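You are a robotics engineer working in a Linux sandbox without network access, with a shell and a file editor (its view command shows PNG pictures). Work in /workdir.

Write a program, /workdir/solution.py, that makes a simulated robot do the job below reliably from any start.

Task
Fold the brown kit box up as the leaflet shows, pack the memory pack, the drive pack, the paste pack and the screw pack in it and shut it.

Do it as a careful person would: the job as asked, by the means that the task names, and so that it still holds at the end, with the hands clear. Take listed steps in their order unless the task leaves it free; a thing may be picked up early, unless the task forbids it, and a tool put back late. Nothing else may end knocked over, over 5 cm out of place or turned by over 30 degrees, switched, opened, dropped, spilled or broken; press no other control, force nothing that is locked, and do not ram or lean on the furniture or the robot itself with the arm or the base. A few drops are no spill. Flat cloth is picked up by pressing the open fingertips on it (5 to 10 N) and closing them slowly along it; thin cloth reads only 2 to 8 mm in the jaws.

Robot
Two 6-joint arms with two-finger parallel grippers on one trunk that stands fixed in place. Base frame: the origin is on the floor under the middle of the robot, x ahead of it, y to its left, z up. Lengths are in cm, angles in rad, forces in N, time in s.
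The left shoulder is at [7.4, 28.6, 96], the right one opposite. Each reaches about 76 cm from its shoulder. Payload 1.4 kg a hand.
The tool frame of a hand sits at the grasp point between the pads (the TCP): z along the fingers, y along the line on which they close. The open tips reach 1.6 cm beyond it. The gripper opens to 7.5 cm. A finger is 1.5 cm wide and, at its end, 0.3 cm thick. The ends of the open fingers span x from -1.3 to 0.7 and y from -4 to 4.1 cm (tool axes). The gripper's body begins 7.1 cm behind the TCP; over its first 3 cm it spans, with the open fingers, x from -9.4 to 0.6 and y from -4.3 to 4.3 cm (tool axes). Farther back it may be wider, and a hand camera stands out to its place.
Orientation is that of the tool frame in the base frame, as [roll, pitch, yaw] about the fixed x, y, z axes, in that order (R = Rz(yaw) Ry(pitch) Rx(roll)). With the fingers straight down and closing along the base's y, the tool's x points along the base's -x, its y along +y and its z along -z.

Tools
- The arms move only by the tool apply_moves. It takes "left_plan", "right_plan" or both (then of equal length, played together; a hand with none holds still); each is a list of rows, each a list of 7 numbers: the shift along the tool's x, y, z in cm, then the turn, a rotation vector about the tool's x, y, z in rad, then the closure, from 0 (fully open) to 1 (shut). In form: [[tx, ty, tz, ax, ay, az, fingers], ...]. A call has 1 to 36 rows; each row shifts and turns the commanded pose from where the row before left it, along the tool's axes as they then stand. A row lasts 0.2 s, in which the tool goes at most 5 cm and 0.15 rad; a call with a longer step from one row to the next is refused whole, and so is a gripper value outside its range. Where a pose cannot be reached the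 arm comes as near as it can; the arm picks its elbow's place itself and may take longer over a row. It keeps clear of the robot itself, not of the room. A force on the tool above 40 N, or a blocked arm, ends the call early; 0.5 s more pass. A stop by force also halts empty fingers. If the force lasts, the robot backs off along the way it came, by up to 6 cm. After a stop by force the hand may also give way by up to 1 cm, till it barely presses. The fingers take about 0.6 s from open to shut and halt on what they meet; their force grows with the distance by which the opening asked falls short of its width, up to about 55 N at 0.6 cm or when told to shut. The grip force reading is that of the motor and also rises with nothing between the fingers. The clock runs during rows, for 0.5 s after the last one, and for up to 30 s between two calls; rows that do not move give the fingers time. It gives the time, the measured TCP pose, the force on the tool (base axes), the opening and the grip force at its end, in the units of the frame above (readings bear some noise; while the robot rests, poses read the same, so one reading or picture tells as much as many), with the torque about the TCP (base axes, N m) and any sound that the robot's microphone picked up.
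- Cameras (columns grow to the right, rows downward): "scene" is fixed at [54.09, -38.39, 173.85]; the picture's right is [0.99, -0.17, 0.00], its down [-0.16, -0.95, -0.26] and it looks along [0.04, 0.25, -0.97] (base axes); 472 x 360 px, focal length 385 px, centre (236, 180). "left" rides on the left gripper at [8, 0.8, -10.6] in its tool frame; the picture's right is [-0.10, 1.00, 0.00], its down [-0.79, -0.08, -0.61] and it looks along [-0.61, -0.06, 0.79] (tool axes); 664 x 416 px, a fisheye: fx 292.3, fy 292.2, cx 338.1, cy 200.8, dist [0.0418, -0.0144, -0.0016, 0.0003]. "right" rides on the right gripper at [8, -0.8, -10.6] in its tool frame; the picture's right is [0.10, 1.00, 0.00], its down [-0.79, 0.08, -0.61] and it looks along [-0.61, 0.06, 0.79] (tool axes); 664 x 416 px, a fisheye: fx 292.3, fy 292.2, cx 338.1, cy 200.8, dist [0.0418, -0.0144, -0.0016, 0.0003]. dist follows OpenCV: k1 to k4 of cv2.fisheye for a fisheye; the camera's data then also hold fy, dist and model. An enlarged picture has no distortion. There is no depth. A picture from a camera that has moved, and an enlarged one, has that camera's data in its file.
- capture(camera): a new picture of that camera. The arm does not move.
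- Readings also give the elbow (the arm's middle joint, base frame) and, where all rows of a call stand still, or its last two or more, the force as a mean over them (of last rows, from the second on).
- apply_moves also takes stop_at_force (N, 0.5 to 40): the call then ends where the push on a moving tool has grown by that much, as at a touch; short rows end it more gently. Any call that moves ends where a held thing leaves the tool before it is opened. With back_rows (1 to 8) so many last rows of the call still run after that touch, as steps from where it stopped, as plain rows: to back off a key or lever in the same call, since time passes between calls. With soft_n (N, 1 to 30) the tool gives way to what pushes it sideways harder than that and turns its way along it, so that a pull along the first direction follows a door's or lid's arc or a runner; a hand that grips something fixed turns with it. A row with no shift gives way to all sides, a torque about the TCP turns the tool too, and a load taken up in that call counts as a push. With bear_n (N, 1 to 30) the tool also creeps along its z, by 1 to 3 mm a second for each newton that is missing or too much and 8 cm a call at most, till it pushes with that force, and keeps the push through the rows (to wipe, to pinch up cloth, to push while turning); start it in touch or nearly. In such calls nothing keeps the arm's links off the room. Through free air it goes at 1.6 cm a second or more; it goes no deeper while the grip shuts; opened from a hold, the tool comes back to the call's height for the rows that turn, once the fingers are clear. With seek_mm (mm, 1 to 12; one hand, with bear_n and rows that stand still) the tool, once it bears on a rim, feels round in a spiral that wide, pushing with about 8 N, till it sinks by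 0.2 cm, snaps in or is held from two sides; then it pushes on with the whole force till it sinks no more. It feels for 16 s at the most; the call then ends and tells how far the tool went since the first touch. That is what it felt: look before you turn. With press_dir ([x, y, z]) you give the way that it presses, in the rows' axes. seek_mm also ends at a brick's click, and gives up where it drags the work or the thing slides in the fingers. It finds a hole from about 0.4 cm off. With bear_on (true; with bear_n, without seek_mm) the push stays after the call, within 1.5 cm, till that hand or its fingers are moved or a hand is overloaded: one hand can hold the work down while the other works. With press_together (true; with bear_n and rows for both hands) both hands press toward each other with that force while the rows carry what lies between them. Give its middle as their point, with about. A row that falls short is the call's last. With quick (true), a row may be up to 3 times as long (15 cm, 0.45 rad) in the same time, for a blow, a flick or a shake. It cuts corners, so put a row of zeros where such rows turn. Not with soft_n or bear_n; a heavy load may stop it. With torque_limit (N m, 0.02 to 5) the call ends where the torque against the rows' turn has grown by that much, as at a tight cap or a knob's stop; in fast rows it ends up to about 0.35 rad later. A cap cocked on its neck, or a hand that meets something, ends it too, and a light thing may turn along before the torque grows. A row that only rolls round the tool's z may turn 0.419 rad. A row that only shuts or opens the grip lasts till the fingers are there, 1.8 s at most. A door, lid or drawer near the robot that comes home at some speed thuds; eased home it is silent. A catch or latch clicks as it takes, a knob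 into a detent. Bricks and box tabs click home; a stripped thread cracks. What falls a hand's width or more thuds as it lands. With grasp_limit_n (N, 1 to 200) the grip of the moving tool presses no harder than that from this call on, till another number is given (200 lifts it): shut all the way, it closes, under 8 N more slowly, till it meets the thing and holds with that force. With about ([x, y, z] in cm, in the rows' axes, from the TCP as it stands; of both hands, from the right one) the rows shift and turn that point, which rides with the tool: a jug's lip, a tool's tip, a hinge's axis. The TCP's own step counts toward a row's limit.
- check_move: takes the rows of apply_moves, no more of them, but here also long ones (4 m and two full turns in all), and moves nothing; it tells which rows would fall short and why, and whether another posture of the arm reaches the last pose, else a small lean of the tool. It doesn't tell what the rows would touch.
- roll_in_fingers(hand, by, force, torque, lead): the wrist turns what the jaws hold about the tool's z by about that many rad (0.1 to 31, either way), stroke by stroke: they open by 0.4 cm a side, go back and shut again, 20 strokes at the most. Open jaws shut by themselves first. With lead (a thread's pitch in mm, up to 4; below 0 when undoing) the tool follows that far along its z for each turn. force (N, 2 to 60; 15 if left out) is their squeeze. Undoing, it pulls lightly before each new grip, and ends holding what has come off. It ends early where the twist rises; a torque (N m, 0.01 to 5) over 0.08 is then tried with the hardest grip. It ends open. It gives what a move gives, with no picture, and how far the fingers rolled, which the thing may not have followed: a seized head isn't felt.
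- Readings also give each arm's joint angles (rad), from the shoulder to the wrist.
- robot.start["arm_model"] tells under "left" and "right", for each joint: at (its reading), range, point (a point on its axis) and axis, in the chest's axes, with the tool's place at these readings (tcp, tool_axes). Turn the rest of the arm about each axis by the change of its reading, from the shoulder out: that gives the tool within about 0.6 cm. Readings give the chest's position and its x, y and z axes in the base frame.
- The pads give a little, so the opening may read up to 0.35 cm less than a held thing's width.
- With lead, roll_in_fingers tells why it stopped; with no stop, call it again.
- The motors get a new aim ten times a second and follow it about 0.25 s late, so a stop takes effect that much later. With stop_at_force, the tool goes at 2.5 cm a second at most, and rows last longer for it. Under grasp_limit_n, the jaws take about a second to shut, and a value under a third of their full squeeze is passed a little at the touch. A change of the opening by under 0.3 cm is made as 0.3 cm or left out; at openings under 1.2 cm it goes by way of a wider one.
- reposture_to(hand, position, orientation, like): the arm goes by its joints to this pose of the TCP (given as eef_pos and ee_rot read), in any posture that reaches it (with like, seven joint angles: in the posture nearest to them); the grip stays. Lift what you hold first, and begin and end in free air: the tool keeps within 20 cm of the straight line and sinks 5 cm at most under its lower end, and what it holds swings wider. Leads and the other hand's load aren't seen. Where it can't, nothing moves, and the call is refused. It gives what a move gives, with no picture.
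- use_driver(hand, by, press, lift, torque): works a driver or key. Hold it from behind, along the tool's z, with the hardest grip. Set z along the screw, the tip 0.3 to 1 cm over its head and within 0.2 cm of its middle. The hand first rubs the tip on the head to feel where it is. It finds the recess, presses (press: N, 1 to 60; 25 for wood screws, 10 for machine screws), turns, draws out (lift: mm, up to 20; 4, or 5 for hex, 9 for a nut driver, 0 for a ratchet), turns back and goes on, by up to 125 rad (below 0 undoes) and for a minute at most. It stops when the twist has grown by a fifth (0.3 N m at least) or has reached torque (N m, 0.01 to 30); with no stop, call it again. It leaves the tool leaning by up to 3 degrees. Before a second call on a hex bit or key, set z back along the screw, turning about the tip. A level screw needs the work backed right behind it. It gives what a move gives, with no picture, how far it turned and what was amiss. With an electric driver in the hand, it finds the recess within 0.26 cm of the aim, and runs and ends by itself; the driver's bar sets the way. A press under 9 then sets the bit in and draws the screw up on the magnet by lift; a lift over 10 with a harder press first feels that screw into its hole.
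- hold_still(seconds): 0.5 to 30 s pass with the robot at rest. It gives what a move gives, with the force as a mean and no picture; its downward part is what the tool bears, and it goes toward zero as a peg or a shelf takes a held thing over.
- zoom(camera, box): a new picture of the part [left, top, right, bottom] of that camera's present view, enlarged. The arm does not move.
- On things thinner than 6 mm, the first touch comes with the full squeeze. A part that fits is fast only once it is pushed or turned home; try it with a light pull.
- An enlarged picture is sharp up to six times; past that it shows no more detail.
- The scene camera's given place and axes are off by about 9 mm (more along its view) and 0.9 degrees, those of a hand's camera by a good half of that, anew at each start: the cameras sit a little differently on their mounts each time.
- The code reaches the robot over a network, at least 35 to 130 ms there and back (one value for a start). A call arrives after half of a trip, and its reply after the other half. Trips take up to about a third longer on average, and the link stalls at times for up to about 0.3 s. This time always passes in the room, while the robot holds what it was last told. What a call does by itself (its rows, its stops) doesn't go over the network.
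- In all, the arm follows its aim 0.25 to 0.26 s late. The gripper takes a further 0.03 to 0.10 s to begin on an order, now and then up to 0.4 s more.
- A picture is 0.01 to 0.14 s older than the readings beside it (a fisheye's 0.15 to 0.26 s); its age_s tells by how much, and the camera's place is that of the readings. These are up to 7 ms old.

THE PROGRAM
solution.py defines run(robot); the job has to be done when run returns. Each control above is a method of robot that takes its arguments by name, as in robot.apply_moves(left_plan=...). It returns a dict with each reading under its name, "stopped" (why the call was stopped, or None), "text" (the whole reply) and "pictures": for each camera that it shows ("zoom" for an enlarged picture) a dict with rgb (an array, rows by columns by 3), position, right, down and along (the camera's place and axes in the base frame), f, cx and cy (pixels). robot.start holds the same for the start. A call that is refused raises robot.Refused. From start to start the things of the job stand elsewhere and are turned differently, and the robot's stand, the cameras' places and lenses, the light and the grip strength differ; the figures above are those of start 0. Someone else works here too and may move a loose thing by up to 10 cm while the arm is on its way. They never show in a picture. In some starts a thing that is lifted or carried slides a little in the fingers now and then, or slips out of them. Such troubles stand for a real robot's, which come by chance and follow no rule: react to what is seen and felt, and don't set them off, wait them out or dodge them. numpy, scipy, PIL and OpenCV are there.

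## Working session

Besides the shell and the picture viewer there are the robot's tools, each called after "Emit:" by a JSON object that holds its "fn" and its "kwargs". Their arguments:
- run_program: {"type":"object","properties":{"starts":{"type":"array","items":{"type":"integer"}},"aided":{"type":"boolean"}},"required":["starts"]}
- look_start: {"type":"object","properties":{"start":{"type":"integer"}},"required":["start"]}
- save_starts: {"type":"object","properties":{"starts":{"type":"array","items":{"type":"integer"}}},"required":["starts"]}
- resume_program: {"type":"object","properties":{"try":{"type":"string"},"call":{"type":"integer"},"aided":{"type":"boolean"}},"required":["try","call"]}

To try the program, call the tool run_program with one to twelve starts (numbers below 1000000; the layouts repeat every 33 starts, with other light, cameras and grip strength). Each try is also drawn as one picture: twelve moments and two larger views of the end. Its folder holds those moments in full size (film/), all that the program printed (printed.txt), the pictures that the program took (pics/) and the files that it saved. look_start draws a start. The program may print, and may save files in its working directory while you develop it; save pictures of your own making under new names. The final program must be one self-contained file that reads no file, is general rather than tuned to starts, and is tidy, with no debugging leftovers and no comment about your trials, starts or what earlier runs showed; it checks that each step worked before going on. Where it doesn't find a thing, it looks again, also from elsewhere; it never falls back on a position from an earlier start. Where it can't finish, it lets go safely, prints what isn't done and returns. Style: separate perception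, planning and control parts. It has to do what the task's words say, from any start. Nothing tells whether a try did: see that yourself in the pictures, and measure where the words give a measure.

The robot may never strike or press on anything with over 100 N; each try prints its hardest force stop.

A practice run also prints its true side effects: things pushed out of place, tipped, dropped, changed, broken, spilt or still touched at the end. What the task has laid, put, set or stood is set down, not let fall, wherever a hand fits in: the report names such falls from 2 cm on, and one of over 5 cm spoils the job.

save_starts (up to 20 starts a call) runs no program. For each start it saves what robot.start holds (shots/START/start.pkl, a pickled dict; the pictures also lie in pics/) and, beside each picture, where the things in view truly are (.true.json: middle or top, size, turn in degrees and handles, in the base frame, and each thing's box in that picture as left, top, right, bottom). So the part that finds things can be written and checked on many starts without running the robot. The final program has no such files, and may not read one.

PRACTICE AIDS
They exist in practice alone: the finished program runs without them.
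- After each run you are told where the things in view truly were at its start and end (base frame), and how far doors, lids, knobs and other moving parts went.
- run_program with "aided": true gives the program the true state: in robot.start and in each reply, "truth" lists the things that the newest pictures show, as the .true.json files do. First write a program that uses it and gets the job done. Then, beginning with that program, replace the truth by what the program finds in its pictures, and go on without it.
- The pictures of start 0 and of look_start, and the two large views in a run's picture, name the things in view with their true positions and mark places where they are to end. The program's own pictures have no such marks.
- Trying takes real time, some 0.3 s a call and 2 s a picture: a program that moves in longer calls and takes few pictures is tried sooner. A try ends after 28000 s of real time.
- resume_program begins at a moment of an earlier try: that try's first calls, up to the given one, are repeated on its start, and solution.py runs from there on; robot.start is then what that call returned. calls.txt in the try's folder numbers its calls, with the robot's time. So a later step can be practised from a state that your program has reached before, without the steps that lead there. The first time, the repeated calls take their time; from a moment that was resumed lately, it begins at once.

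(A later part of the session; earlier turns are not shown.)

Emit:
{"fn": "run_program", "kwargs": {"starts": [18], "aided": true}}

```text
start 18: the program ran to its end; ended at 0 s after 5 calls; force stops 0; side effects: none; picture: runs/003_start18/film.png
truly, at the start (base frame, cm): brown kit box middle [41.1, 15.3, 74.1], turned -32.0 degrees; memory pack middle [65.9, -3.8, 75.2], turned -42.0 degrees; brown kit box inside top [41.2, 15.4, 74.3], turned -32.0 degrees; drive pack middle [70.6, 1.4, 75.2], turned -42.0 degrees; paste pack middle [61.3, -9.0, 75.3], turned -42.0 degrees; screw pack middle [56.8, -14.0, 75.3], turned -42.0 degrees; brown kit box left side middle [31.3, 21.4, 74.1], turned to 0.0 degrees (shut 90.0, open 0.0); brown kit box front wall middle [36.6, 8.0, 74.1], turned to -0.0 degrees (shut 90.0, open 0.0); brown kit box left front ear middle [26.7, 13.9, 74.1], turned to -0.0 degrees (shut 90.0, open 0.0); brown kit box wall top middle [35.2, 5.6, 74.1], turned to -0.0 degrees (shut 90.0, open 0.0); brown kit box back wall middle [45.7, 22.5, 74.1], turned to -0.0 degrees (shut 90.0, open 0.0); brown kit box left back ear middle [35.8, 28.6, 74.1], turned to 0.0 degrees (shut 90.0, open 0.0); brown kit box inner wall middle [33.7, 3.4, 74.1], turned to -0.0 degrees (shut 90.0, open 0.0); brown kit box right side middle [51.0, 9.2, 74.1], turned to 0.0 degrees (shut 90.0, open 0.0); brown kit box right front ear middle [46.3, 1.7, 74.1], turned to -0.0 degrees (shut 90.0, open 0.0); brown kit box lid middle [49.9, 29.4, 74.1], turned to -0.0 degrees (shut 90.0, open 0.0)
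truly, at the end (base frame, cm): brown kit box middle [41.1, 15.3, 74.1], turned -32.0 degrees; memory pack middle [65.9, -3.8, 75.2], turned -42.0 degrees; brown kit box inside top [41.2, 15.4, 74.3], turned -32.0 degrees; drive pack middle [70.6, 1.4, 75.2], turned -42.0 degrees; paste pack middle [61.3, -9.0, 75.3], turned -42.0 degrees; screw pack middle [56.8, -14.0, 75.3], turned -42.0 degrees; brown kit box left side middle [31.3, 21.4, 74.1], turned to 0.0 degrees (shut 90.0, open 0.0); brown kit box front wall middle [36.6, 8.0, 74.1], turned to -0.0 degrees (shut 90.0, open 0.0); brown kit box left front ear middle [26.7, 13.9, 74.1], turned to -0.0 degrees (shut 90.0, open 0.0); brown kit box wall top middle [35.2, 5.6, 74.1], turned to -0.0 degrees (shut 90.0, open 0.0); brown kit box back wall middle [45.7, 22.5, 74.1], turned to -0.0 degrees (shut 90.0, open 0.0); brown kit box left back ear middle [35.8, 28.6, 74.1], turned to 0.0 degrees (shut 90.0, open 0.0); brown kit box inner wall middle [33.7, 3.4, 74.1], turned to -0.0 degrees (shut 90.0, open 0.0); brown kit box right side middle [51.0, 9.2, 74.1], turned to 0.0 degrees (shut 90.0, open 0.0); brown kit box right front ear middle [46.3, 1.7, 74.1], turned to -0.0 degrees (shut 90.0, open 0.0); brown kit box lid middle [49.9, 29.4, 74.1], turned to -0.0 degrees (shut 90.0, open 0.0)
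truly, parts that move: brown kit box left side turns from 90 (shut) to 0 (open) degrees: 0 at the start, 0 to 0 on the way, 0 at the end; brown kit box front wall turns from 90 (shut) to 0 (open) degrees: -0 at the start, -0 to -0 on the way, -0 at the end; brown kit box left front ear turns from 90 (shut) to 0 (open) degrees: -0 at the start, -0 to -0 on the way, -0 at the end; brown kit box wall top turns from 90 (shut) to 0 (open) degrees: -0 at the start, -0 to -0 on the way, -0 at the end; brown kit box back wall turns from 90 (shut) to 0 (open) degrees: -0 at the start, -0 to -0 on the way, -0 at the end; brown kit box left back ear turns from 90 (shut) to 0 (open) degrees: 0 at the start, 0 to 0 on the way, 0 at the end; brown kit box inner wall turns from 90 (shut) to 0 (open) degrees: -0 at the start, -0 to -0 on the way, -0 at the end; brown kit box right side turns from 90 (shut) to 0 (open) degrees: 0 at the start, 0 to 0 on the way, 0 at the end
 [51.0, 9.2, 74.1], "moves": "turns", "axis": [-0.53, -0.85, 0.0], "pivot": [48.9, 10.4, 74.1], "now": 0.0, "shut_open": [90.0, 0.0]}, {"name": "brown kit box right front ear", "centre": [46.3, 1.7, 74.1], "handles": [[44.8, 0.0, 74.1]], "moves": "turns", "axis": [-0.85, 0.53, 0.0], "pivot": [47.9, 4.2, 74.1], "now": -0.0, "shut_open": [90.0, 0.0]}, {"name": "brown kit box lid", "centre": [49.9, 29.4, 74.1], "moves": "turns", "axis": [0.85, -0.53, 0.0], "pivot": [46.9, 24.6, 74.1], "now": -0.0, "shut_open": [90.0, 0.0]}]
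['Refused', '__class__', '__delattr__', '__dict__', '__dir__', '__doc__', '__eq__', '__firstlineno__', '__format__', '__ge__', '__getattr__', '__getattribute__', '__getstate__', '__gt__', '__hash__', '__init__', '__init_subclass__', '__le__', '__lt__', '__module__', '__ne__', '__new__', '__reduce__', '__reduce_ex__', '__repr__', '__setattr__', '__sizeof__', '__static_attributes__', '__str__', '__subclasshook__', '__weakref__', '_answer', '_n', 'start']
2.78 times; it has an f, cx and cy of its own {'position': array([ 27.14, -29.59, 211.67]), 'right': array([ 0.717 , -0.6971,  0.    ]), 'down': array([-0.6717, -0.6909, -0.2673]), 'along': array([ 0.1863,  0.1917, -0.9636]), 'f': 1373.1, 'cx': 58.3, 'cy': 499.8, 'age_s': 0.036, 'rgb': (360, 472, 3)}
5.55 times; it has an f, cx and cy of its own {'position': array([ 27.14, -29.59, 211.67]), 'right': array([ 0.717 , -0.6971,  0.    ]), 'down': array([-0.6717, -0.6909, -0.2673]), 'along': array([ 0.1863,  0.1917, -0.9636]), 'f': 2746.2, 'cx': 116.6, 'cy': 943.5, 'age_s': 0.029, 'rgb': (360, 472, 3)}
5.55 times; it has an f, cx and cy of its own {'position': array([ 27.14, -29.59, 211.67]), 'right': array([ 0.717 , -0.6971,  0.    ]), 'down': array([-0.6717, -0.6909, -0.2673]), 'along': array([ 0.1863,  0.1917, -0.9636]), 'f': 2746.2, 'cx': -355.4, 'cy': 943.5, 'age_s': 0.022, 'rgb': (360, 472, 3)}
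5.55 times; it has an f, cx and cy of its own {'position': array([ 27.14, -29.59, 211.67]), 'right': array([ 0.717 , -0.6971,  0.    ]), 'down': array([-0.6717, -0.6909, -0.2673]), 'along': array([ 0.1863,  0.1917, -0.9636]), 'f': 2746.2, 'cx': 116.6, 'cy': 693.6, 'age_s': 0.049, 'rgb': (360, 472, 3)}
5.55 times; it has an f, cx and cy of its own {'position': array([ 27.14, -29.59, 211.67]), 'right': array([ 0.717 , -0.6971,  0.    ]), 'down': array([-0.6717, -0.6909, -0.2673]), 'along': array([ 0.1863,  0.1917, -0.9636]), 'f': 2746.2, 'cx': -355.4, 'cy': 693.6, 'age_s': 0.032, 'rgb': (360, 472, 3)}
```

```bash
cd /workdir; ls -R runs/003_start18; cat runs/003_start18/calls.txt; python3 -c "
from PIL import Image
import glob
f=sorted(glob.glob('runs/003_start18/pics/*zoom*.png'));print(f)
im=Image.new('RGB',(472*2,720))
for i,a in enumerate(f[1:]): im.paste(Image.open(a),((i%2)*472,(i//2)*360))
im=im.resize((1888,1440),Image.LANCZOS)
im.save('tmp/leaf.png')"
```

```text
runs/003_start18:
calls.txt
film
film.png
pics
printed.txt
solution.py

runs/003_start18/film:
00_0s.png
01_0s.png
02_0s.png
03_0s.png
04_0s.png
05_0s.png
06_0s.png
07_0s.png
08_0s.png
09_0s.png
10_0s.png
11_0s.png

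runs/003_start18/pics:
000_left.json
000_left.png
000_right.json
000_right.png
000_scene.json
000_scene.png
001_zoom.json
001_zoom.png
002_zoom.json
002_zoom.png
003_zoom.json
003_zoom.png
004_zoom.json
004_zoom.png
005_zoom.json
005_zoom.png
1 0.1 s zoom
2 0.1 s zoom
3 0.2 s zoom
4 0.2 s zoom
5 0.3 s zoom
['runs/003_start18/pics/001_zoom.png', 'runs/003_start18/pics/002_zoom.png', 'runs/003_start18/pics/003_zoom.png', 'runs/003_start18/pics/004_zoom.png', 'runs/003_start18/pics/005_zoom.png']
```

View /workdir/tmp/leaf.png

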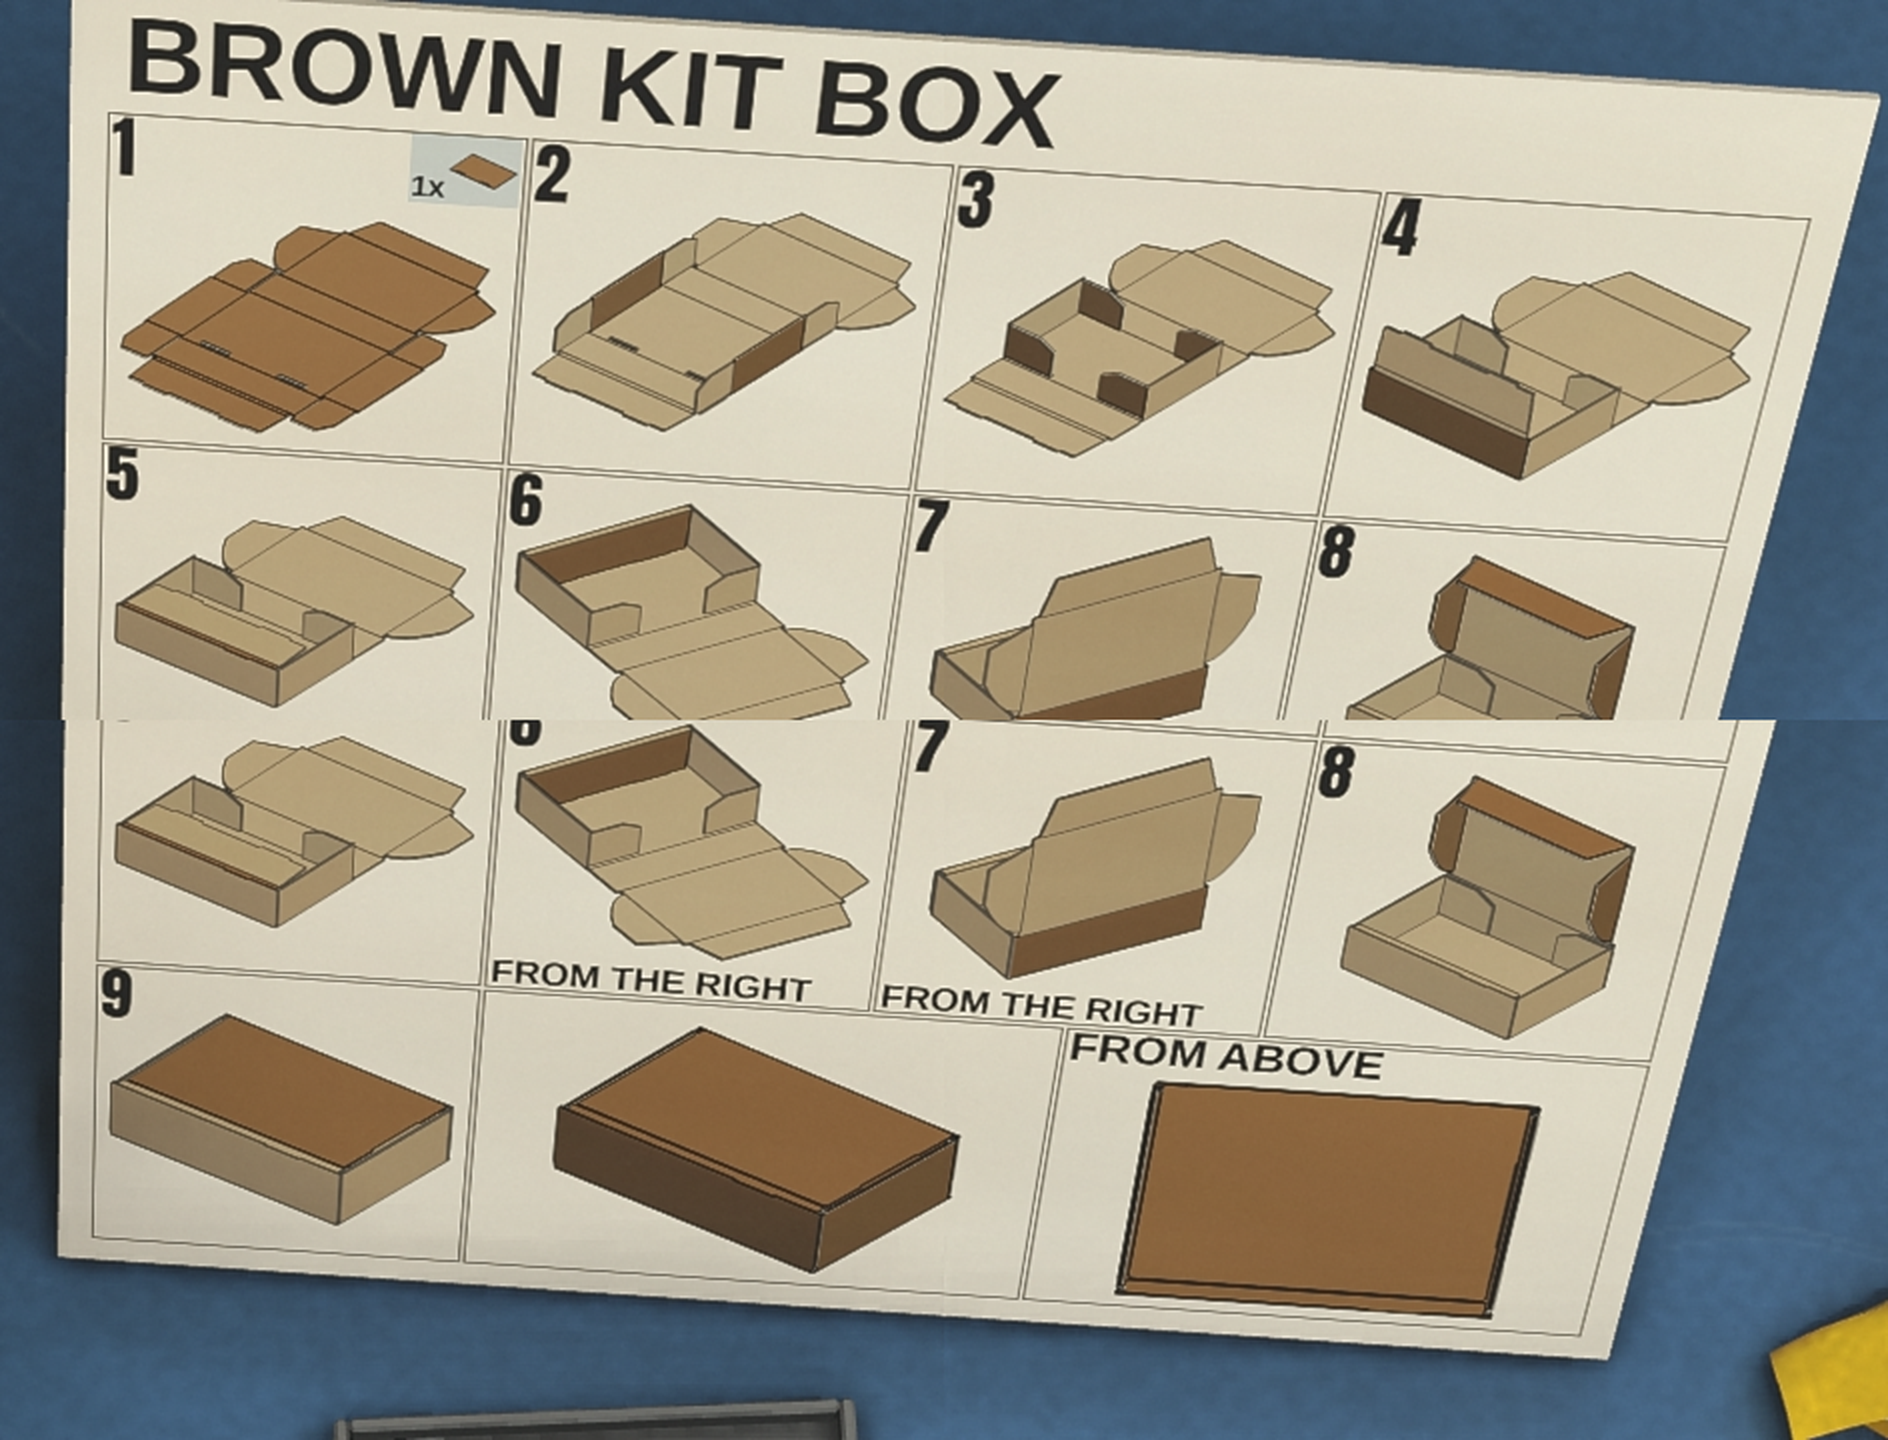

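View /workdir/runs/003_start18/film.png

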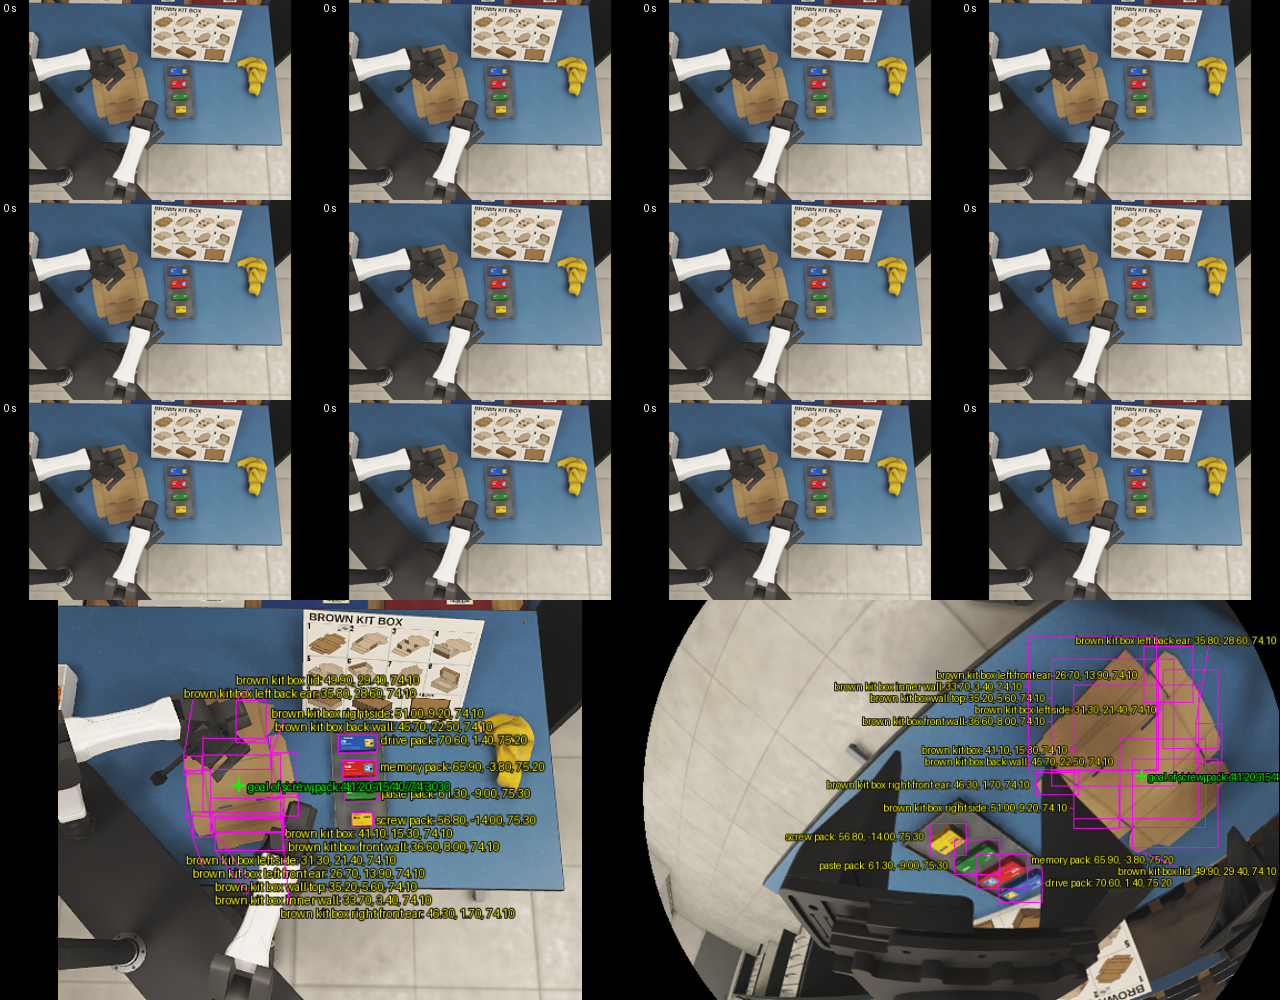

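```bash
cd /workdir; python3 -c "
import json,pickle,numpy as np,collections
D=collections.defaultdict(list)
for n in range(33):
    T={}
    for c in ['scene','left','right']:
        for t in json.load(open(f'shots/{n}/pics/000_{c}.true.json'))['things']: T[t['name']]=t
    b=T['brown kit box']; c=np.array(b['centre'])
    # precise yaw
    a=np.radians(b['yaw'])
    P=[];
    if 'brown kit box inner wall' in T and 'brown kit box back wall' in T:
        d=np.array(T['brown kit box back wall']['centre'])-T['brown kit box inner wall']['centre']
        a=np.arctan2(d[1],d[0])-np.pi/2
    R=np.array([[np.cos(a),-np.sin(a),0],[np.sin(a),np.cos(a),0],[0,0,1]])
    for k,t in T.items():
        if 'box' in k:
            for f in ['centre','pivot','top']:
                if f in t: D[k,f].append(R.T@(np.array(t[f])-c))
            if 'handles' in t: D[k,'h'].append(R.T@(np.array(t['handles'][0])-c))
            if 'axis' in t: D[k,'axis'].append(R.T@(np.array(t['axis'])))
    if n==3: print([t for k,t in T.items() if k in('goods tray','yellow cloth')])
    print(n,[T[k]['size'] for k in T if 'pack' in k]) if n<5 else 0
for k in sorted(D): print(k,np.round(np.mean(D[k],0),2),np.round(np.std(D[k],0),2),len(D[k]))
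print([ (n,t) for n in range(33) for c in ['scene','left','right'] for t in json.load(open(f'shots/{n}/pics/000_{c}.true.json'))['things'] if t['name'] in ('goods tray','yellow cloth')][:3])
"; cat shots/3/pics/000_scene.json
```

```text
0 [[8.5, 4.2, 1.7], [9.8, 4.0, 1.7], [8.0, 2.8, 1.8], [5.0, 3.4, 1.8]]
1 [[8.5, 4.2, 1.7], [9.8, 4.0, 1.7], [8.0, 2.8, 1.8], [5.0, 3.4, 1.8]]
2 [[8.5, 4.2, 1.7], [9.8, 4.0, 1.7], [8.0, 2.8, 1.8], [5.0, 3.4, 1.8]]
[]
3 [[8.5, 4.2, 1.7], [9.8, 4.0, 1.7], [8.0, 2.8, 1.8], [5.0, 3.4, 1.8]]
4 [[8.5, 4.2, 1.7], [9.8, 4.0, 1.7], [8.0, 2.8, 1.8], [5.0, 3.4, 1.8]]
('brown kit box', 'centre') [0. 0. 0.] [0. 0. 0.] 33
('brown kit box back wall', 'axis') [ 1. -0.  0.] [0. 0. 0.] 33
('brown kit box back wall', 'centre') [0.01 8.58 0.  ] [0.04 0.04 0.  ] 33
('brown kit box back wall', 'pivot') [0.01 6.16 0.  ] [0.05 0.04 0.  ] 33
('brown kit box front wall', 'axis') [-1.  0.  0.] [0. 0. 0.] 33
('brown kit box front wall', 'centre') [ 0.02 -8.58  0.  ] [0.05 0.04 0.  ] 33
('brown kit box front wall', 'pivot') [ 0.01 -6.16  0.  ] [0.04 0.04 0.  ] 33
('brown kit box inner wall', 'axis') [-1. -0.  0.] [0. 0. 0.] 30
('brown kit box inner wall', 'centre') [ 1.000e-02 -1.402e+01  0.000e+00] [0.04 0.04 0.  ] 30
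('brown kit box inner wall', 'h') [  0.02 -15.57   0.  ] [0.06 0.04 0.  ] 30
('brown kit box inner wall', 'pivot') [  0.02 -11.64   0.  ] [0.04 0.04 0.  ] 30
('brown kit box inside', 'top') [0.01 0.17 0.2 ] [0.05 0.04 0.  ] 33
('brown kit box left back ear', 'axis') [ 1. -0.  0.] [0. 0. 0.] 27
('brown kit box left back ear', 'centre') [-11.53   8.51   0.  ] [0.04 0.05 0.  ] 27
('brown kit box left back ear', 'h') [-10.57  10.57   0.  ] [0.04 0.06 0.  ] 27
('brown kit box left back ear', 'pivot') [-11.62   5.81   0.  ] [0.05 0.06 0.  ] 27
('brown kit box left front ear', 'axis') [-1.  0.  0.] [0. 0. 0.] 29
('brown kit box left front ear', 'centre') [-11.54  -8.75   0.  ] [0.05 0.05 0.  ] 29
('brown kit box left front ear', 'h') [-10.56 -11.04   0.  ] [0.05 0.05 0.  ] 29
('brown kit box left front ear', 'pivot') [-11.61  -5.83   0.  ] [0.04 0.06 0.  ] 29
('brown kit box left lid wing', 'axis') [-0.  1.  0.] [0. 0. 0.] 15
('brown kit box left lid wing', 'centre') [-10.45  16.9    0.  ] [0.08 0.05 0.  ] 15
('brown kit box left lid wing', 'h') [-11.9   18.03   0.  ] [0.07 0.06 0.  ] 15
('brown kit box left lid wing', 'pivot') [-8.7  16.63  0.  ] [0.07 0.05 0.  ] 15
('brown kit box left side', 'axis') [0. 1. 0.] [0. 0. 0.] 33
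('brown kit box left side', 'centre') [-11.56  -0.02   0.  ] [0.04 0.05 0.  ] 33
('brown kit box left side', 'pivot') [-9.13 -0.01  0.  ] [0.05 0.05 0.  ] 33
('brown kit box lid', 'axis') [1. 0. 0.] [0. 0. 0.] 12
('brown kit box lid', 'centre') [-1.000e-02  1.662e+01  0.000e+00] [0.07 0.04 0.  ] 12
('brown kit box lid', 'pivot') [1.000e-02 1.095e+01 0.000e+00] [0.05 0.04 0.  ] 12
('brown kit box lid flap', 'axis') [ 1. -0.  0.] [0.   0.01 0.  ] 2
('brown kit box lid flap', 'centre') [ 0.03 24.22  0.  ] [0.12 0.01 0.  ] 2
('brown kit box lid flap', 'h') [ 0.04 25.43  0.  ] [0.13 0.03 0.  ] 2
('brown kit box lid flap', 'pivot') [ 0.03 22.24  0.  ] [0.13 0.04 0.  ] 2
('brown kit box right back ear', 'axis') [ 1. -0.  0.] [0. 0. 0.] 16
('brown kit box right back ear', 'centre') [11.56  8.52  0.  ] [0.05 0.06 0.  ] 16
('brown kit box right back ear', 'h') [11.12 10.58  0.  ] [0.06 0.06 0.  ] 16
('brown kit box right back ear', 'pivot') [11.62  5.82  0.  ] [0.04 0.05 0.  ] 16
('brown kit box right front ear', 'axis') [-1.  0.  0.] [0. 0. 0.] 31
('brown kit box right front ear', 'centre') [11.56 -8.74  0.  ] [0.05 0.05 0.  ] 31
('brown kit box right front ear', 'h') [ 11.14 -11.03   0.  ] [0.06 0.05 0.  ] 31
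('brown kit box right front ear', 'pivot') [11.63 -5.82  0.  ] [0.05 0.04 0.  ] 31
('brown kit box right lid wing', 'axis') [-0. -1.  0.] [0.01 0.   0.  ] 2
('brown kit box right lid wing', 'centre') [10.51 16.86  0.  ] [0.03 0.04 0.  ] 2
('brown kit box right lid wing', 'h') [11.95 17.97  0.  ] [0.04 0.05 0.  ] 2
('brown kit box right lid wing', 'pivot') [ 8.78 16.62  0.  ] [0.06 0.02 0.  ] 2
('brown kit box right side', 'axis') [-0. -1.  0.] [0. 0. 0.] 29
('brown kit box right side', 'centre') [11.57 -0.    0.  ] [0.04 0.06 0.  ] 29
('brown kit box right side', 'pivot') [9.16 0.   0.  ] [0.04 0.05 0.  ] 29
('brown kit box wall top', 'axis') [-1. -0.  0.] [0. 0. 0.] 31
('brown kit box wall top', 'centre') [  0.02 -11.32   0.  ] [0.06 0.05 0.  ] 31
('brown kit box wall top', 'pivot') [  0.02 -10.96   0.  ] [0.05 0.04 0.  ] 31
[(1, {'name': 'goods tray', 'centre': [45.4, -13.4, 74.6], 'size': [14.0, 29.0, 1.2], 'yaw': -155.0, 'tilt': 0, 'foot_top_z': [74.0, 75.2], 'box': [255, 141, 316, 223]}), (1, {'name': 'goods tray', 'centre': [45.4, -13.4, 74.6], 'size': [14.0, 29.0, 1.2], 'yaw': -155.0, 'tilt': 0, 'foot_top_z': [74.0, 75.2], 'box': [117, 94, 291, 248]}), (1, {'name': 'goods tray', 'centre': [45.4, -13.4, 74.6], 'size': [14.0, 29.0, 1.2], 'yaw': -155.0, 'tilt': 0, 'foot_top_z': [74.0, 75.2], 'box': [235, 68, 478, 225]})]
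{"position": [24.56, -11.64, 185.29], "right": [0.6517, -0.7585, 0.0], "down": [-0.7276, -0.6251, -0.2824], "along": [0.2142, 0.184, -0.9593], "f": 492.8, "cx": 236.0, "cy": 180.0, "age_s": 0.049}
```

```bash
cd /workdir; python3 -c "
import pkgutil,sys
print([m.name for m in pkgutil.iter_modules() if 'site-packages' in str(getattr(m.module_finder,'path',''))])
import numpy,scipy,cv2;print(numpy.__version__,scipy.__version__,cv2.__version__)"; which gcc g++ cc; cat runs/003_start18/printed.txt | head -c 1500
cat > solution.py <<'E'
import json,time,os,numpy as np
def show(r):
    print(r['text']); print({k:(list(v) if k=='pictures' else v) for k,v in r.items() if k not in('text','truth')})
def run(robot):
    print(os.getcwd())
    t=time.time()
    r=robot.apply_moves(left_plan=[[0,0,-2,0,0,0,0]]*3,right_plan=[[0,0,-2,0,0,0,1]]*3)
    show(r); print(time.time()-t, [x['name'] for x in r.get('truth',[])])
    t=time.time()
    r=robot.check_move(left_plan=[[0,0,-2,0,0,0,0],[0,0,60,0,0,0,0],[80,0,0,0,0,0,0]])
    show(r); print(time.time()-t)
    t=time.time()
    r=robot.hold_still(seconds=0.5)
    show(r); print(time.time()-t, [x['name'] for x in r.get('truth',[])])
    t=time.time()
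    r=robot.capture(camera='left')
    show(r); print(time.time()-t, [x['name'] for x in r.get('truth',[])])
    t=time.time()
    r=robot.zoom(camera='left',box=[200,50,450,300])
    show(r); print(time.time()-t, [x['name'] for x in r.get('truth',[])])
    print({k:(v.shape if k=='rgb' else v) for k,v in r['pictures']['zoom'].items()})
    for box in ([85,40,245,215],[85,40,245,130],[85,120,245,215]):
        t=time.time()
        r=robot.zoom(camera='scene',box=box)
        print(r['text'],time.time()-t,[x['name'] for x in r.get('truth',[])])
E
```

```text
['OpenGL', 'PIL', 'absl', 'etils', 'fsspec', 'glfw', 'importlib_resources', 'mujoco', 'numpy', 'scipy', 'typing_extensions', 'zipp']
2.3.5 1.16.1 4.12.0
[{"name": "brown kit box", "centre": [41.1, 15.3, 74.1], "size": [18.3, 12.3, 0.3], "yaw": -32.0, "tilt": 0, "foot_top_z": [74.0, 74.3]}, {"name": "memory pack", "centre": [65.9, -3.8, 75.2], "size": [8.5, 4.2, 1.7], "yaw": -42.0, "tilt": 0, "foot_top_z": [74.4, 76.1]}, {"name": "brown kit box inside", "top": [41.2, 15.4, 74.3], "size": [15.6, 8.6], "yaw": -32.0}, {"name": "drive pack", "centre": [70.6, 1.4, 75.2], "size": [9.8, 4.0, 1.7], "yaw": -42.0, "tilt": 0, "foot_top_z": [74.4, 76.1]}, {"name": "paste pack", "centre": [61.3, -9.0, 75.3], "size": [8.0, 2.8, 1.8], "yaw": -42.0, "tilt": 0, "foot_top_z": [74.4, 76.2]}, {"name": "screw pack", "centre": [56.8, -14.0, 75.3], "size": [5.0, 3.4, 1.8], "yaw": -42.0, "tilt": 0, "foot_top_z": [74.4, 76.2]}, {"name": "brown kit box left side", "centre": [31.3, 21.4, 74.1], "moves": "turns", "axis": [0.53, 0.85, 0.0], "pivot": [33.4, 20.1, 74.1], "now": 0.0, "shut_open": [90.0, 0.0]}, {"name": "brown kit box front wall", "centre": [36.6, 8.0, 74.1], "moves": "turns", "axis": [-0.85, 0.53, 0.0], "pivot": [37.9, 10.0, 74.1],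 "now": -0.0, "shut_open": [90.0, 0.0]}, {"name": "brown kit box left front ear", "centre": [26.7, 13.9, 74.1], "handles": [[26.3, 11.5, 74.1]], "moves": "turns", "axis": [-0.85, 0.53, 0.0], "pivot": [28.2, 16.5, 74.1], "now": -0.0, "shut_open": [90.0, 0.0]}, {"name": "brown kit box wall top", "centre": [35.2, 5.6, 74.1], "moves": "turns", "axis": [-0.85, 0.53, 0.0], "pivot": [35.4, 6.0, 74.1], "now": -0.0, "shut_owhich: no gcc in (/usr/local/sbin:/usr/local/bin:/usr/sbin:/usr/bin:/sbin:/bin)
which: no g++ in (/usr/local/sbin:/usr/local/bin:/usr/sbin:/usr/bin:/sbin:/bin)
which: no cc in (/usr/local/sbin:/usr/local/bin:/usr/sbin:/usr/bin:/sbin:/bin)
```

Emit:
{"fn": "run_program", "kwargs": {"starts": [25], "aided": true}}

```text
start 25: the program ran to its end; ended at 3 s after 8 calls; force stops 0; side effects: none; picture: runs/004_start25/film.png
truly, at the start (base frame, cm): brown kit box middle [44.1, 6.3, 74.1], turned -32.0 degrees; memory pack middle [69.1, -14.9, 75.2], turned -120.0 degrees; brown kit box inside top [44.2, 6.4, 74.3], turned -32.0 degrees; drive pack middle [75.2, -18.4, 75.2], turned -120.0 degrees; paste pack middle [63.0, -11.4, 75.3], turned -120.0 degrees; screw pack middle [57.2, -8.1, 75.3], turned -120.0 degrees; brown kit box left side middle [34.2, 12.3, 74.1], turned to 0.0 degrees (shut 90.0, open 0.0); brown kit box left front ear middle [29.6, 4.9, 74.1], turned to -0.0 degrees (shut 90.0, open 0.0); brown kit box front wall middle [39.6, -1.0, 74.1], turned to -0.0 degrees (shut 90.0, open 0.0); brown kit box left back ear middle [38.7, 19.6, 74.1], turned to 0.0 degrees (shut 90.0, open 0.0); brown kit box wall top middle [38.1, -3.4, 74.1], turned to -0.0 degrees (shut 90.0, open 0.0); brown kit box inner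 wall middle [36.7, -5.7, 74.1], turned to -0.0 degrees (shut 90.0, open 0.0); brown kit box back wall middle [48.6, 13.6, 74.1], turned to -0.0 degrees (shut 90.0, open 0.0); brown kit box left lid wing middle [44.0, 26.2, 74.1], turned to 0.0 degrees (shut 90.0, open 0.0); brown kit box right side middle [53.9, 0.2, 74.1], turned to 0.0 degrees (shut 90.0, open 0.0); brown kit box right front ear middle [49.3, -7.2, 74.1], turned to -0.0 degrees (shut 90.0, open 0.0)
truly, at the end (base frame, cm): brown kit box middle [44.1, 6.3, 74.1], turned -32.0 degrees; memory pack middle [69.1, -14.9, 75.2], turned -120.0 degrees; brown kit box inside top [44.2, 6.4, 74.3], turned -32.0 degrees; drive pack middle [75.2, -18.4, 75.2], turned -120.0 degrees; paste pack middle [63.0, -11.4, 75.3], turned -120.0 degrees; screw pack middle [57.2, -8.1, 75.3], turned -120.0 degrees; brown kit box left side middle [34.2, 12.3, 74.1], turned to 0.0 degrees (shut 90.0, open 0.0); brown kit box left front ear middle [29.6, 4.9, 74.1], turned to -0.0 degrees (shut 90.0, open 0.0); brown kit box front wall middle [39.6, -1.0, 74.1], turned to -0.0 degrees (shut 90.0, open 0.0); brown kit box left back ear middle [38.7, 19.6, 74.1], turned to 0.0 degrees (shut 90.0, open 0.0); brown kit box wall top middle [38.1, -3.4, 74.1], turned to -0.0 degrees (shut 90.0, open 0.0); brown kit box inner wall middle [36.7, -5.7, 74.1], turned to -0.0 degrees (shut 90.0, open 0.0); brown kit box back wall middle [48.6, 13.6, 74.1], turned to -0.0 degrees (shut 90.0, open 0.0); brown kit box left lid wing middle [44.0, 26.2, 74.1], turned to 0.0 degrees (shut 90.0, open 0.0); brown kit box right side middle [53.9, 0.2, 74.1], turned to 0.0 degrees (shut 90.0, open 0.0); brown kit box right front ear middle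 [49.3, -7.2, 74.1], turned to -0.0 degrees (shut 90.0, open 0.0)
truly, parts that move: brown kit box left side turns from 90 (shut) to 0 (open) degrees: 0 at the start, 0 to 0 on the way, 0 at the end; brown kit box left front ear turns from 90 (shut) to 0 (open) degrees: -0 at the start, -0 to -0 on the way, -0 at the end; brown kit box front wall turns from 90 (shut) to 0 (open) degrees: -0 at the start, -0 to -0 on the way, -0 at the end; brown kit box left back ear turns from 90 (shut) to 0 (open) degrees: 0 at the start, 0 to 0 on the way, 0 at the end; brown kit box wall top turns from 90 (shut) to 0 (open) degrees: -0 at the start, -0 to -0 on the way, -0 at the end; brown kit box inner wall turns from 90 (shut) to 0 (open) degrees: -0 at the start, -0 to -0 on the way, -0 at the end; brown kit box back wall turns from 90 (shut) to 0 (open) degrees: -0 at the start, -0 to -0 on the way, -0 at the end; brown kit box left lid wing turns from 90 (shut) to 0 (open) degrees: 0 at the start, 0 to 0 on the way, 0 at the end
'drive pack', 'paste pack', 'screw pack', 'brown kit box left side', 'brown kit box left front ear', 'brown kit box front wall', 'brown kit box left back ear', 'brown kit box wall top', 'brown kit box inner wall', 'brown kit box back wall', 'brown kit box left lid wing', 'brown kit box right side', 'brown kit box right front ear']
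2.29 times; it has an f, cx and cy of its own
{'stopped': None, '2.29 times; it has an f, cx and cy of its own': '', 'pictures': ['zoom']}
0.7187204360961914 ['brown kit box', 'memory pack', 'brown kit box inside', 'drive pack', 'paste pack', 'screw pack', 'brown kit box left side', 'brown kit box left front ear', 'brown kit box front wall', 'brown kit box left back ear', 'brown kit box wall top', 'brown kit box inner wall', 'brown kit box back wall', 'brown kit box left lid wing', 'brown kit box right side', 'brown kit box right front ear']
{'position': array([ 24.33,   9.77, 109.66]), 'right': array([0.0983, 0.9952, 0.0045]), 'down': array([ 0.7829, -0.0801,  0.617 ]), 'along': array([ 0.6143, -0.0572, -0.7869]), 'f': 668.8, 'cx': 371.3, 'cy': 408.3, 'age_s': 0.225, 'rgb': (664, 664, 3)}
2.06 times; it has an f, cx and cy of its own 0.40433216094970703 ['brown kit box', 'memory pack', 'brown kit box inside', 'drive pack', 'paste pack', 'screw pack', 'brown kit box left side', 'brown kit box left front ear', 'brown kit box front wall', 'brown kit box left back ear', 'brown kit box wall top', 'brown kit box inner wall', 'brown kit box back wall', 'brown kit box left lid wing', 'brown kit box right side', 'brown kit box right front ear']
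2.95 times; it has an f, cx and cy of its own 0.3361473083496094 ['brown kit box', 'memory pack', 'brown kit box inside', 'drive pack', 'paste pack', 'screw pack', 'brown kit box left side', 'brown kit box left front ear', 'brown kit box front wall', 'brown kit box left back ear', 'brown kit box wall top', 'brown kit box inner wall', 'brown kit box back wall', 'brown kit box left lid wing', 'brown kit box right side', 'brown kit box right front ear']
2.95 times; it has an f, cx and cy of its own 0.2812044620513916 ['brown kit box', 'memory pack', 'brown kit box inside', 'drive pack', 'paste pack', 'screw pack', 'brown kit box left side', 'brown kit box left front ear', 'brown kit box front wall', 'brown kit box left back ear', 'brown kit box wall top', 'brown kit box inner wall', 'brown kit box back wall', 'brown kit box left lid wing', 'brown kit box right side', 'brown kit box right front ear']
```

```bash
cd /workdir; cut -c1-900 runs/004_start25/printed.txt | head -120; ls runs/004_start25/pics; python3 -c "import mujoco;print(mujoco.__version__)"
```

```text
/workdir/runs/004_start25
t: 1.0
left_eef_pos: [32.26, 8.94, 99.08]
left_ee_rot: [3.134, 0.007, 3.141]
left_ft_force: [-3.0, 3.8, -3.0]
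left_ft_torque: [0.0, -0.07, -0.03]
left_grip_width: 7.5
left_finger_force: 0.1
left_joint angles: [0.606, 0.393, 0.0, 1.309, 1.438, 1.581, 0.606]
left_elbow: [15.9, 23.09, 120.4]
right_eef_pos: [33.36, -20.93, 102.53]
right_ee_rot: [3.133, 0.002, -3.142]
right_ft_force: [-2.2, -1.3, -0.9]
right_ft_torque: [0.01, -0.05, 0.05]
right_grip_width: 0.0
right_finger_force: 38.8
right_joint angles: [0.274, 0.237, 0.0, 1.379, 1.522, 1.564, 0.276]
right_elbow: [13.89, -27.78, 121.72]
right hand out of reach, approached as far as the arm can: row 2 (row 2: joint 4 at its end (1 is at the shoulder); short by 0.6 cm and 0.0 rad)
left joints allow a turn about the tool's z of: [2.793, -1.396]
right joints allow a turn about the tool's z of: [1.745, -2.443]
chest position: [0.0, 0.01, 96.01]
chest axes: [[1.0, 0.0, 0.0], [0.0, 1.0, 0.0], [0.0, 0.0, 1.0]]
{'stopped': None, 't': 1.0, 'left_eef_pos': [32.26, 8.94, 99.08], 'left_ee_rot': [3.134, 0.007, 3.141], 'left_ft_force': [-3.0, 3.8, -3.0], 'left_ft_torque': [0.0, -0.07, -0.03], 'left_grip_width': 7.5, 'left_finger_force': 0.1, 'left_joint angles': [0.606, 0.393, 0.0, 1.309, 1.438, 1.581, 0.606], 'left_elbow': [15.9, 23.09, 120.4], 'right_eef_pos': [33.36, -20.93, 102.53], 'right_ee_rot': [3.133, 0.002, -3.142], 'right_ft_force': [-2.2, -1.3, -0.9], 'right_ft_torque': [0.01, -0.05, 0.05], 'right_grip_width': 0.0, 'right_finger_force': 38.8, 'right_joint angles': [0.274, 0.237, 0.0, 1.379, 1.522, 1.564, 0.276], 'right_elbow': [13.89, -27.78, 121.72], 'right hand out of reach, approached as far as the arm can': 'row 2 (row 2: joint 4 at its end (1 is at the shoulder); short by 0.6 cm and 0.0 rad)', "left joints allow a turn about the tool's z of": [2.793, -1.396], "right joints allow a tu
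0.7994701862335205 ['brown kit box', 'memory pack', 'brown kit box inside', 'drive pack', 'paste pack', 'screw pack', 'brown kit box left side', 'brown kit box left front ear', 'brown kit box front wall', 'brown kit box left back ear', 'brown kit box wall top', 'brown kit box inner wall', 'brown kit box back wall', 'brown kit box left lid wing', 'brown kit box right side', 'brown kit box right front ear']
left hand would fall short: row 3 (row 3: the arm would meet the robot's body; short by 63.2 cm and 0.0 rad; no clear posture reaches the last pose from here)
{'stopped': None, 'left hand would fall short': "row 3 (row 3: the arm would meet the robot's body; short by 63.2 cm and 0.0 rad; no clear posture reaches the last pose from here)", 'pictures': []}
0.2472517490386963
t: 2.1
left_eef_pos: [32.28, 8.93, 99.1]
left_ee_rot: [3.134, 0.007, 3.141]
left_ft_force: [-2.3, 0.8, -2.3]
left_mean force: [-2.08, 2.09, -2.03]
left_ft_torque: [0.01, -0.04, -0.03]
left_grip_width: 7.5
left_finger_force: 0.0
left_joint angles: [0.606, 0.393, 0.0, 1.309, 1.438, 1.581, 0.606]
left_elbow: [15.9, 23.09, 120.4]
right_eef_pos: [33.37, -20.93, 102.53]
right_ee_rot: [3.133, 0.004, -3.142]
right_ft_force: [-1.8, -2.1, -0.9]
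right_mean force: [-2.57, -1.02, -1.94]
right_ft_torque: [0.0, -0.05, 0.03]
right_grip_width: 0.0
right_finger_force: 38.4
right_joint angles: [0.274, 0.237, 0.0, 1.379, 1.522, 1.564, 0.276]
right_elbow: [13.89, -27.78, 121.72]
chest position: [0.0, 0.01, 96.01]
chest axes: [[1.0, 0.0, 0.0], [0.0, 1.0, 0.0], [0.0, 0.0, 1.0]]
{'stopped': None, 't': 2.1, 'left_eef_pos': [32.28, 8.93, 99.1], 'left_ee_rot': [3.134, 0.007, 3.141], 'left_ft_force': [-2.3, 0.8, -2.3], 'left_mean force': [-2.08, 2.09, -2.03], 'left_ft_torque': [0.01, -0.04, -0.03], 'left_grip_width': 7.5, 'left_finger_force': 0.0, 'left_joint angles': [0.606, 0.393, 0.0, 1.309, 1.438, 1.581, 0.606], 'left_elbow': [15.9, 23.09, 120.4], 'right_eef_pos': [33.37, -20.93, 102.53], 'right_ee_rot': [3.133, 0.004, -3.142], 'right_ft_force': [-1.8, -2.1, -0.9], 'right_mean force': [-2.57, -1.02, -1.94], 'right_ft_torque': [0.0, -0.05, 0.03], 'right_grip_width': 0.0, 'right_finger_force': 38.4, 'right_joint angles': [0.274, 0.237, 0.0, 1.379, 1.522, 1.564, 0.276], 'right_elbow': [13.89, -27.78, 121.72], 'chest position': [0.0, 0.01, 96.01], 'chest axes': [[1.0, 0.0, 0.0], [0.0, 1.0, 0.0], [0.0, 0.0, 1.0]], 'pictures': []}
0.7185359001159668 ['brown kit box', 'memory pack', 'brown kit box inside', 'drive pack', 'paste pack', 'screw pack', 'brown kit box left side', 'brown kit box left front ear', 'brown kit box front wall', 'brown kit box left back ear', 'brown kit box wall top', 'brown kit box inner wall', 'brown kit box back wall', 'brown kit box left lid wing', 'brown kit box right side', 'brown kit box right front ear']
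taken
{'stopped': None, 'taken': '', 'pictures': ['left']}
0.9334752559661865 ['brown kit box', 'memory pack', 'brown kit box inside', 'drive pack', 'paste pack', 'screw pack', 'brown kit box left side', 'brown kit box left front ear', 'brown kit box front wall', 'brown kit box left back ear', 'brown kit box wall top', 'brown kit box inner wall', 'brown kit box back wall', 'brown kit box left lid wing', 'brown kit box right side', 'brown kit box right front ear']
2.29 times; it has an f, cx and cy of its own
{'stopped': None, '2.29 times; it has an f, cx and cy of its own': '', 'pictures': ['zoom']}
0.7187204360961914 ['brown kit box', 'memory pack', 'brown kit box inside', 'drive pack', 'paste pack', 'screw pack', 'brown kit box left side', 'brown kit box left front ear', 'brown kit box front wall', 'brown kit box left back ear', 'brown kit box wall top', 'brown kit box inner wall', 'brown kit box back wall', 'brown kit box left lid wing', 'brown kit box right side', 'brown kit box right front ear']
{'position': array([ 24.33,   9.77, 109.66]), 'right': array([0.0983, 0.9952, 0.0045]), 'down': array([ 0.7829, -0.0801,  0.617 ]), 'along': array([ 0.6143, -0.0572, -0.7869]), 'f': 668.8, 'cx': 371.3, 'cy': 408.3, 'age_s': 0.225, 'rgb': (664, 664, 3)}
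2.06 times; it has an f, cx and cy of its own 0.40433216094970703 ['brown kit box', 'memory pack', 'brown kit box inside', 'drive pack', 'paste pack', 'screw pack', 'brown kit box left side', 'brown kit box left front ear', 'brown kit box front wall', 'brown kit box left back ear', 'brown kit box wall top', 'brown kit box inner wall', 'brown kit box back wall', 'brown kit box left lid wing', 'brown kit box right side', 'brown kit box right front ear']
2.95 times; it has an f, cx and cy of its own 0.3361473083496094 ['brown kit box', 'memory pack', 'brown kit box inside', 'drive pack', 'paste pack', 'screw pack', 'brown kit box left side', 'brown kit box left front ear', 'brown kit box front wall', 'brown kit box left back ear', 'brown kit box wall top', 'brown kit box inner wall', 'brown kit box back wall', 'brown kit box left lid wing', 'brown kit box right side', 'brown kit box right front ear']
2.95 times; it has an f, cx and cy of its own 0.2812044620513916 ['brown kit box', 'memory pack', 'brown kit box inside', 'drive pack', 'paste pack', 'screw pack', 'brown kit box left side', 'brown kit box left front ear', 'brown kit box front wall', 'brown kit box left back ear', 'brown kit box wall top', 'brown kit box inner wall', 'brown kit box back wall', 'brown kit box left lid wing', 'brown kit box right side', 'brown kit box right front ear']
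000_left.json
000_left.png
000_right.json
000_right.png
000_scene.json
000_scene.png
004_left.json
004_left.png
005_zoom.json
005_zoom.png
006_zoom.json
006_zoom.png
007_zoom.json
007_zoom.png
008_zoom.json
008_zoom.png
3.10.0
```

```bash
cd /workdir; cat > sheet.py <<'E'
import sys
from PIL import Image,ImageDraw
def sheet(files,out,cols=3,w=None):
    ims=[Image.open(f).convert('RGB') for f in files]
    if w: ims=[i.resize((w,int(i.height*w/i.width)),Image.LANCZOS) for i in ims]
    W=max(i.width for i in ims);H=max(i.height for i in ims)
    rows=(len(ims)+cols-1)//cols
    s=Image.new('RGB',(W*min(cols,len(ims)),H*rows))
    for k,(i,f) in enumerate(zip(ims,files)):
        ImageDraw.Draw(i).text((3,3),f.split('/')[-1][:-4],fill=(255,0,0),font_size=14)
        s.paste(i,((k%cols)*W,(k//cols)*H))
    s.save(out)
if __name__=='__main__':
    sheet(sys.argv[3:],'/workdir/tmp/s.png',int(sys.argv[1]),int(sys.argv[2]))
E
python3 sheet.py 2 800 runs/004_start25/pics/00[5678]_zoom.png
```

```text
(no output)
```

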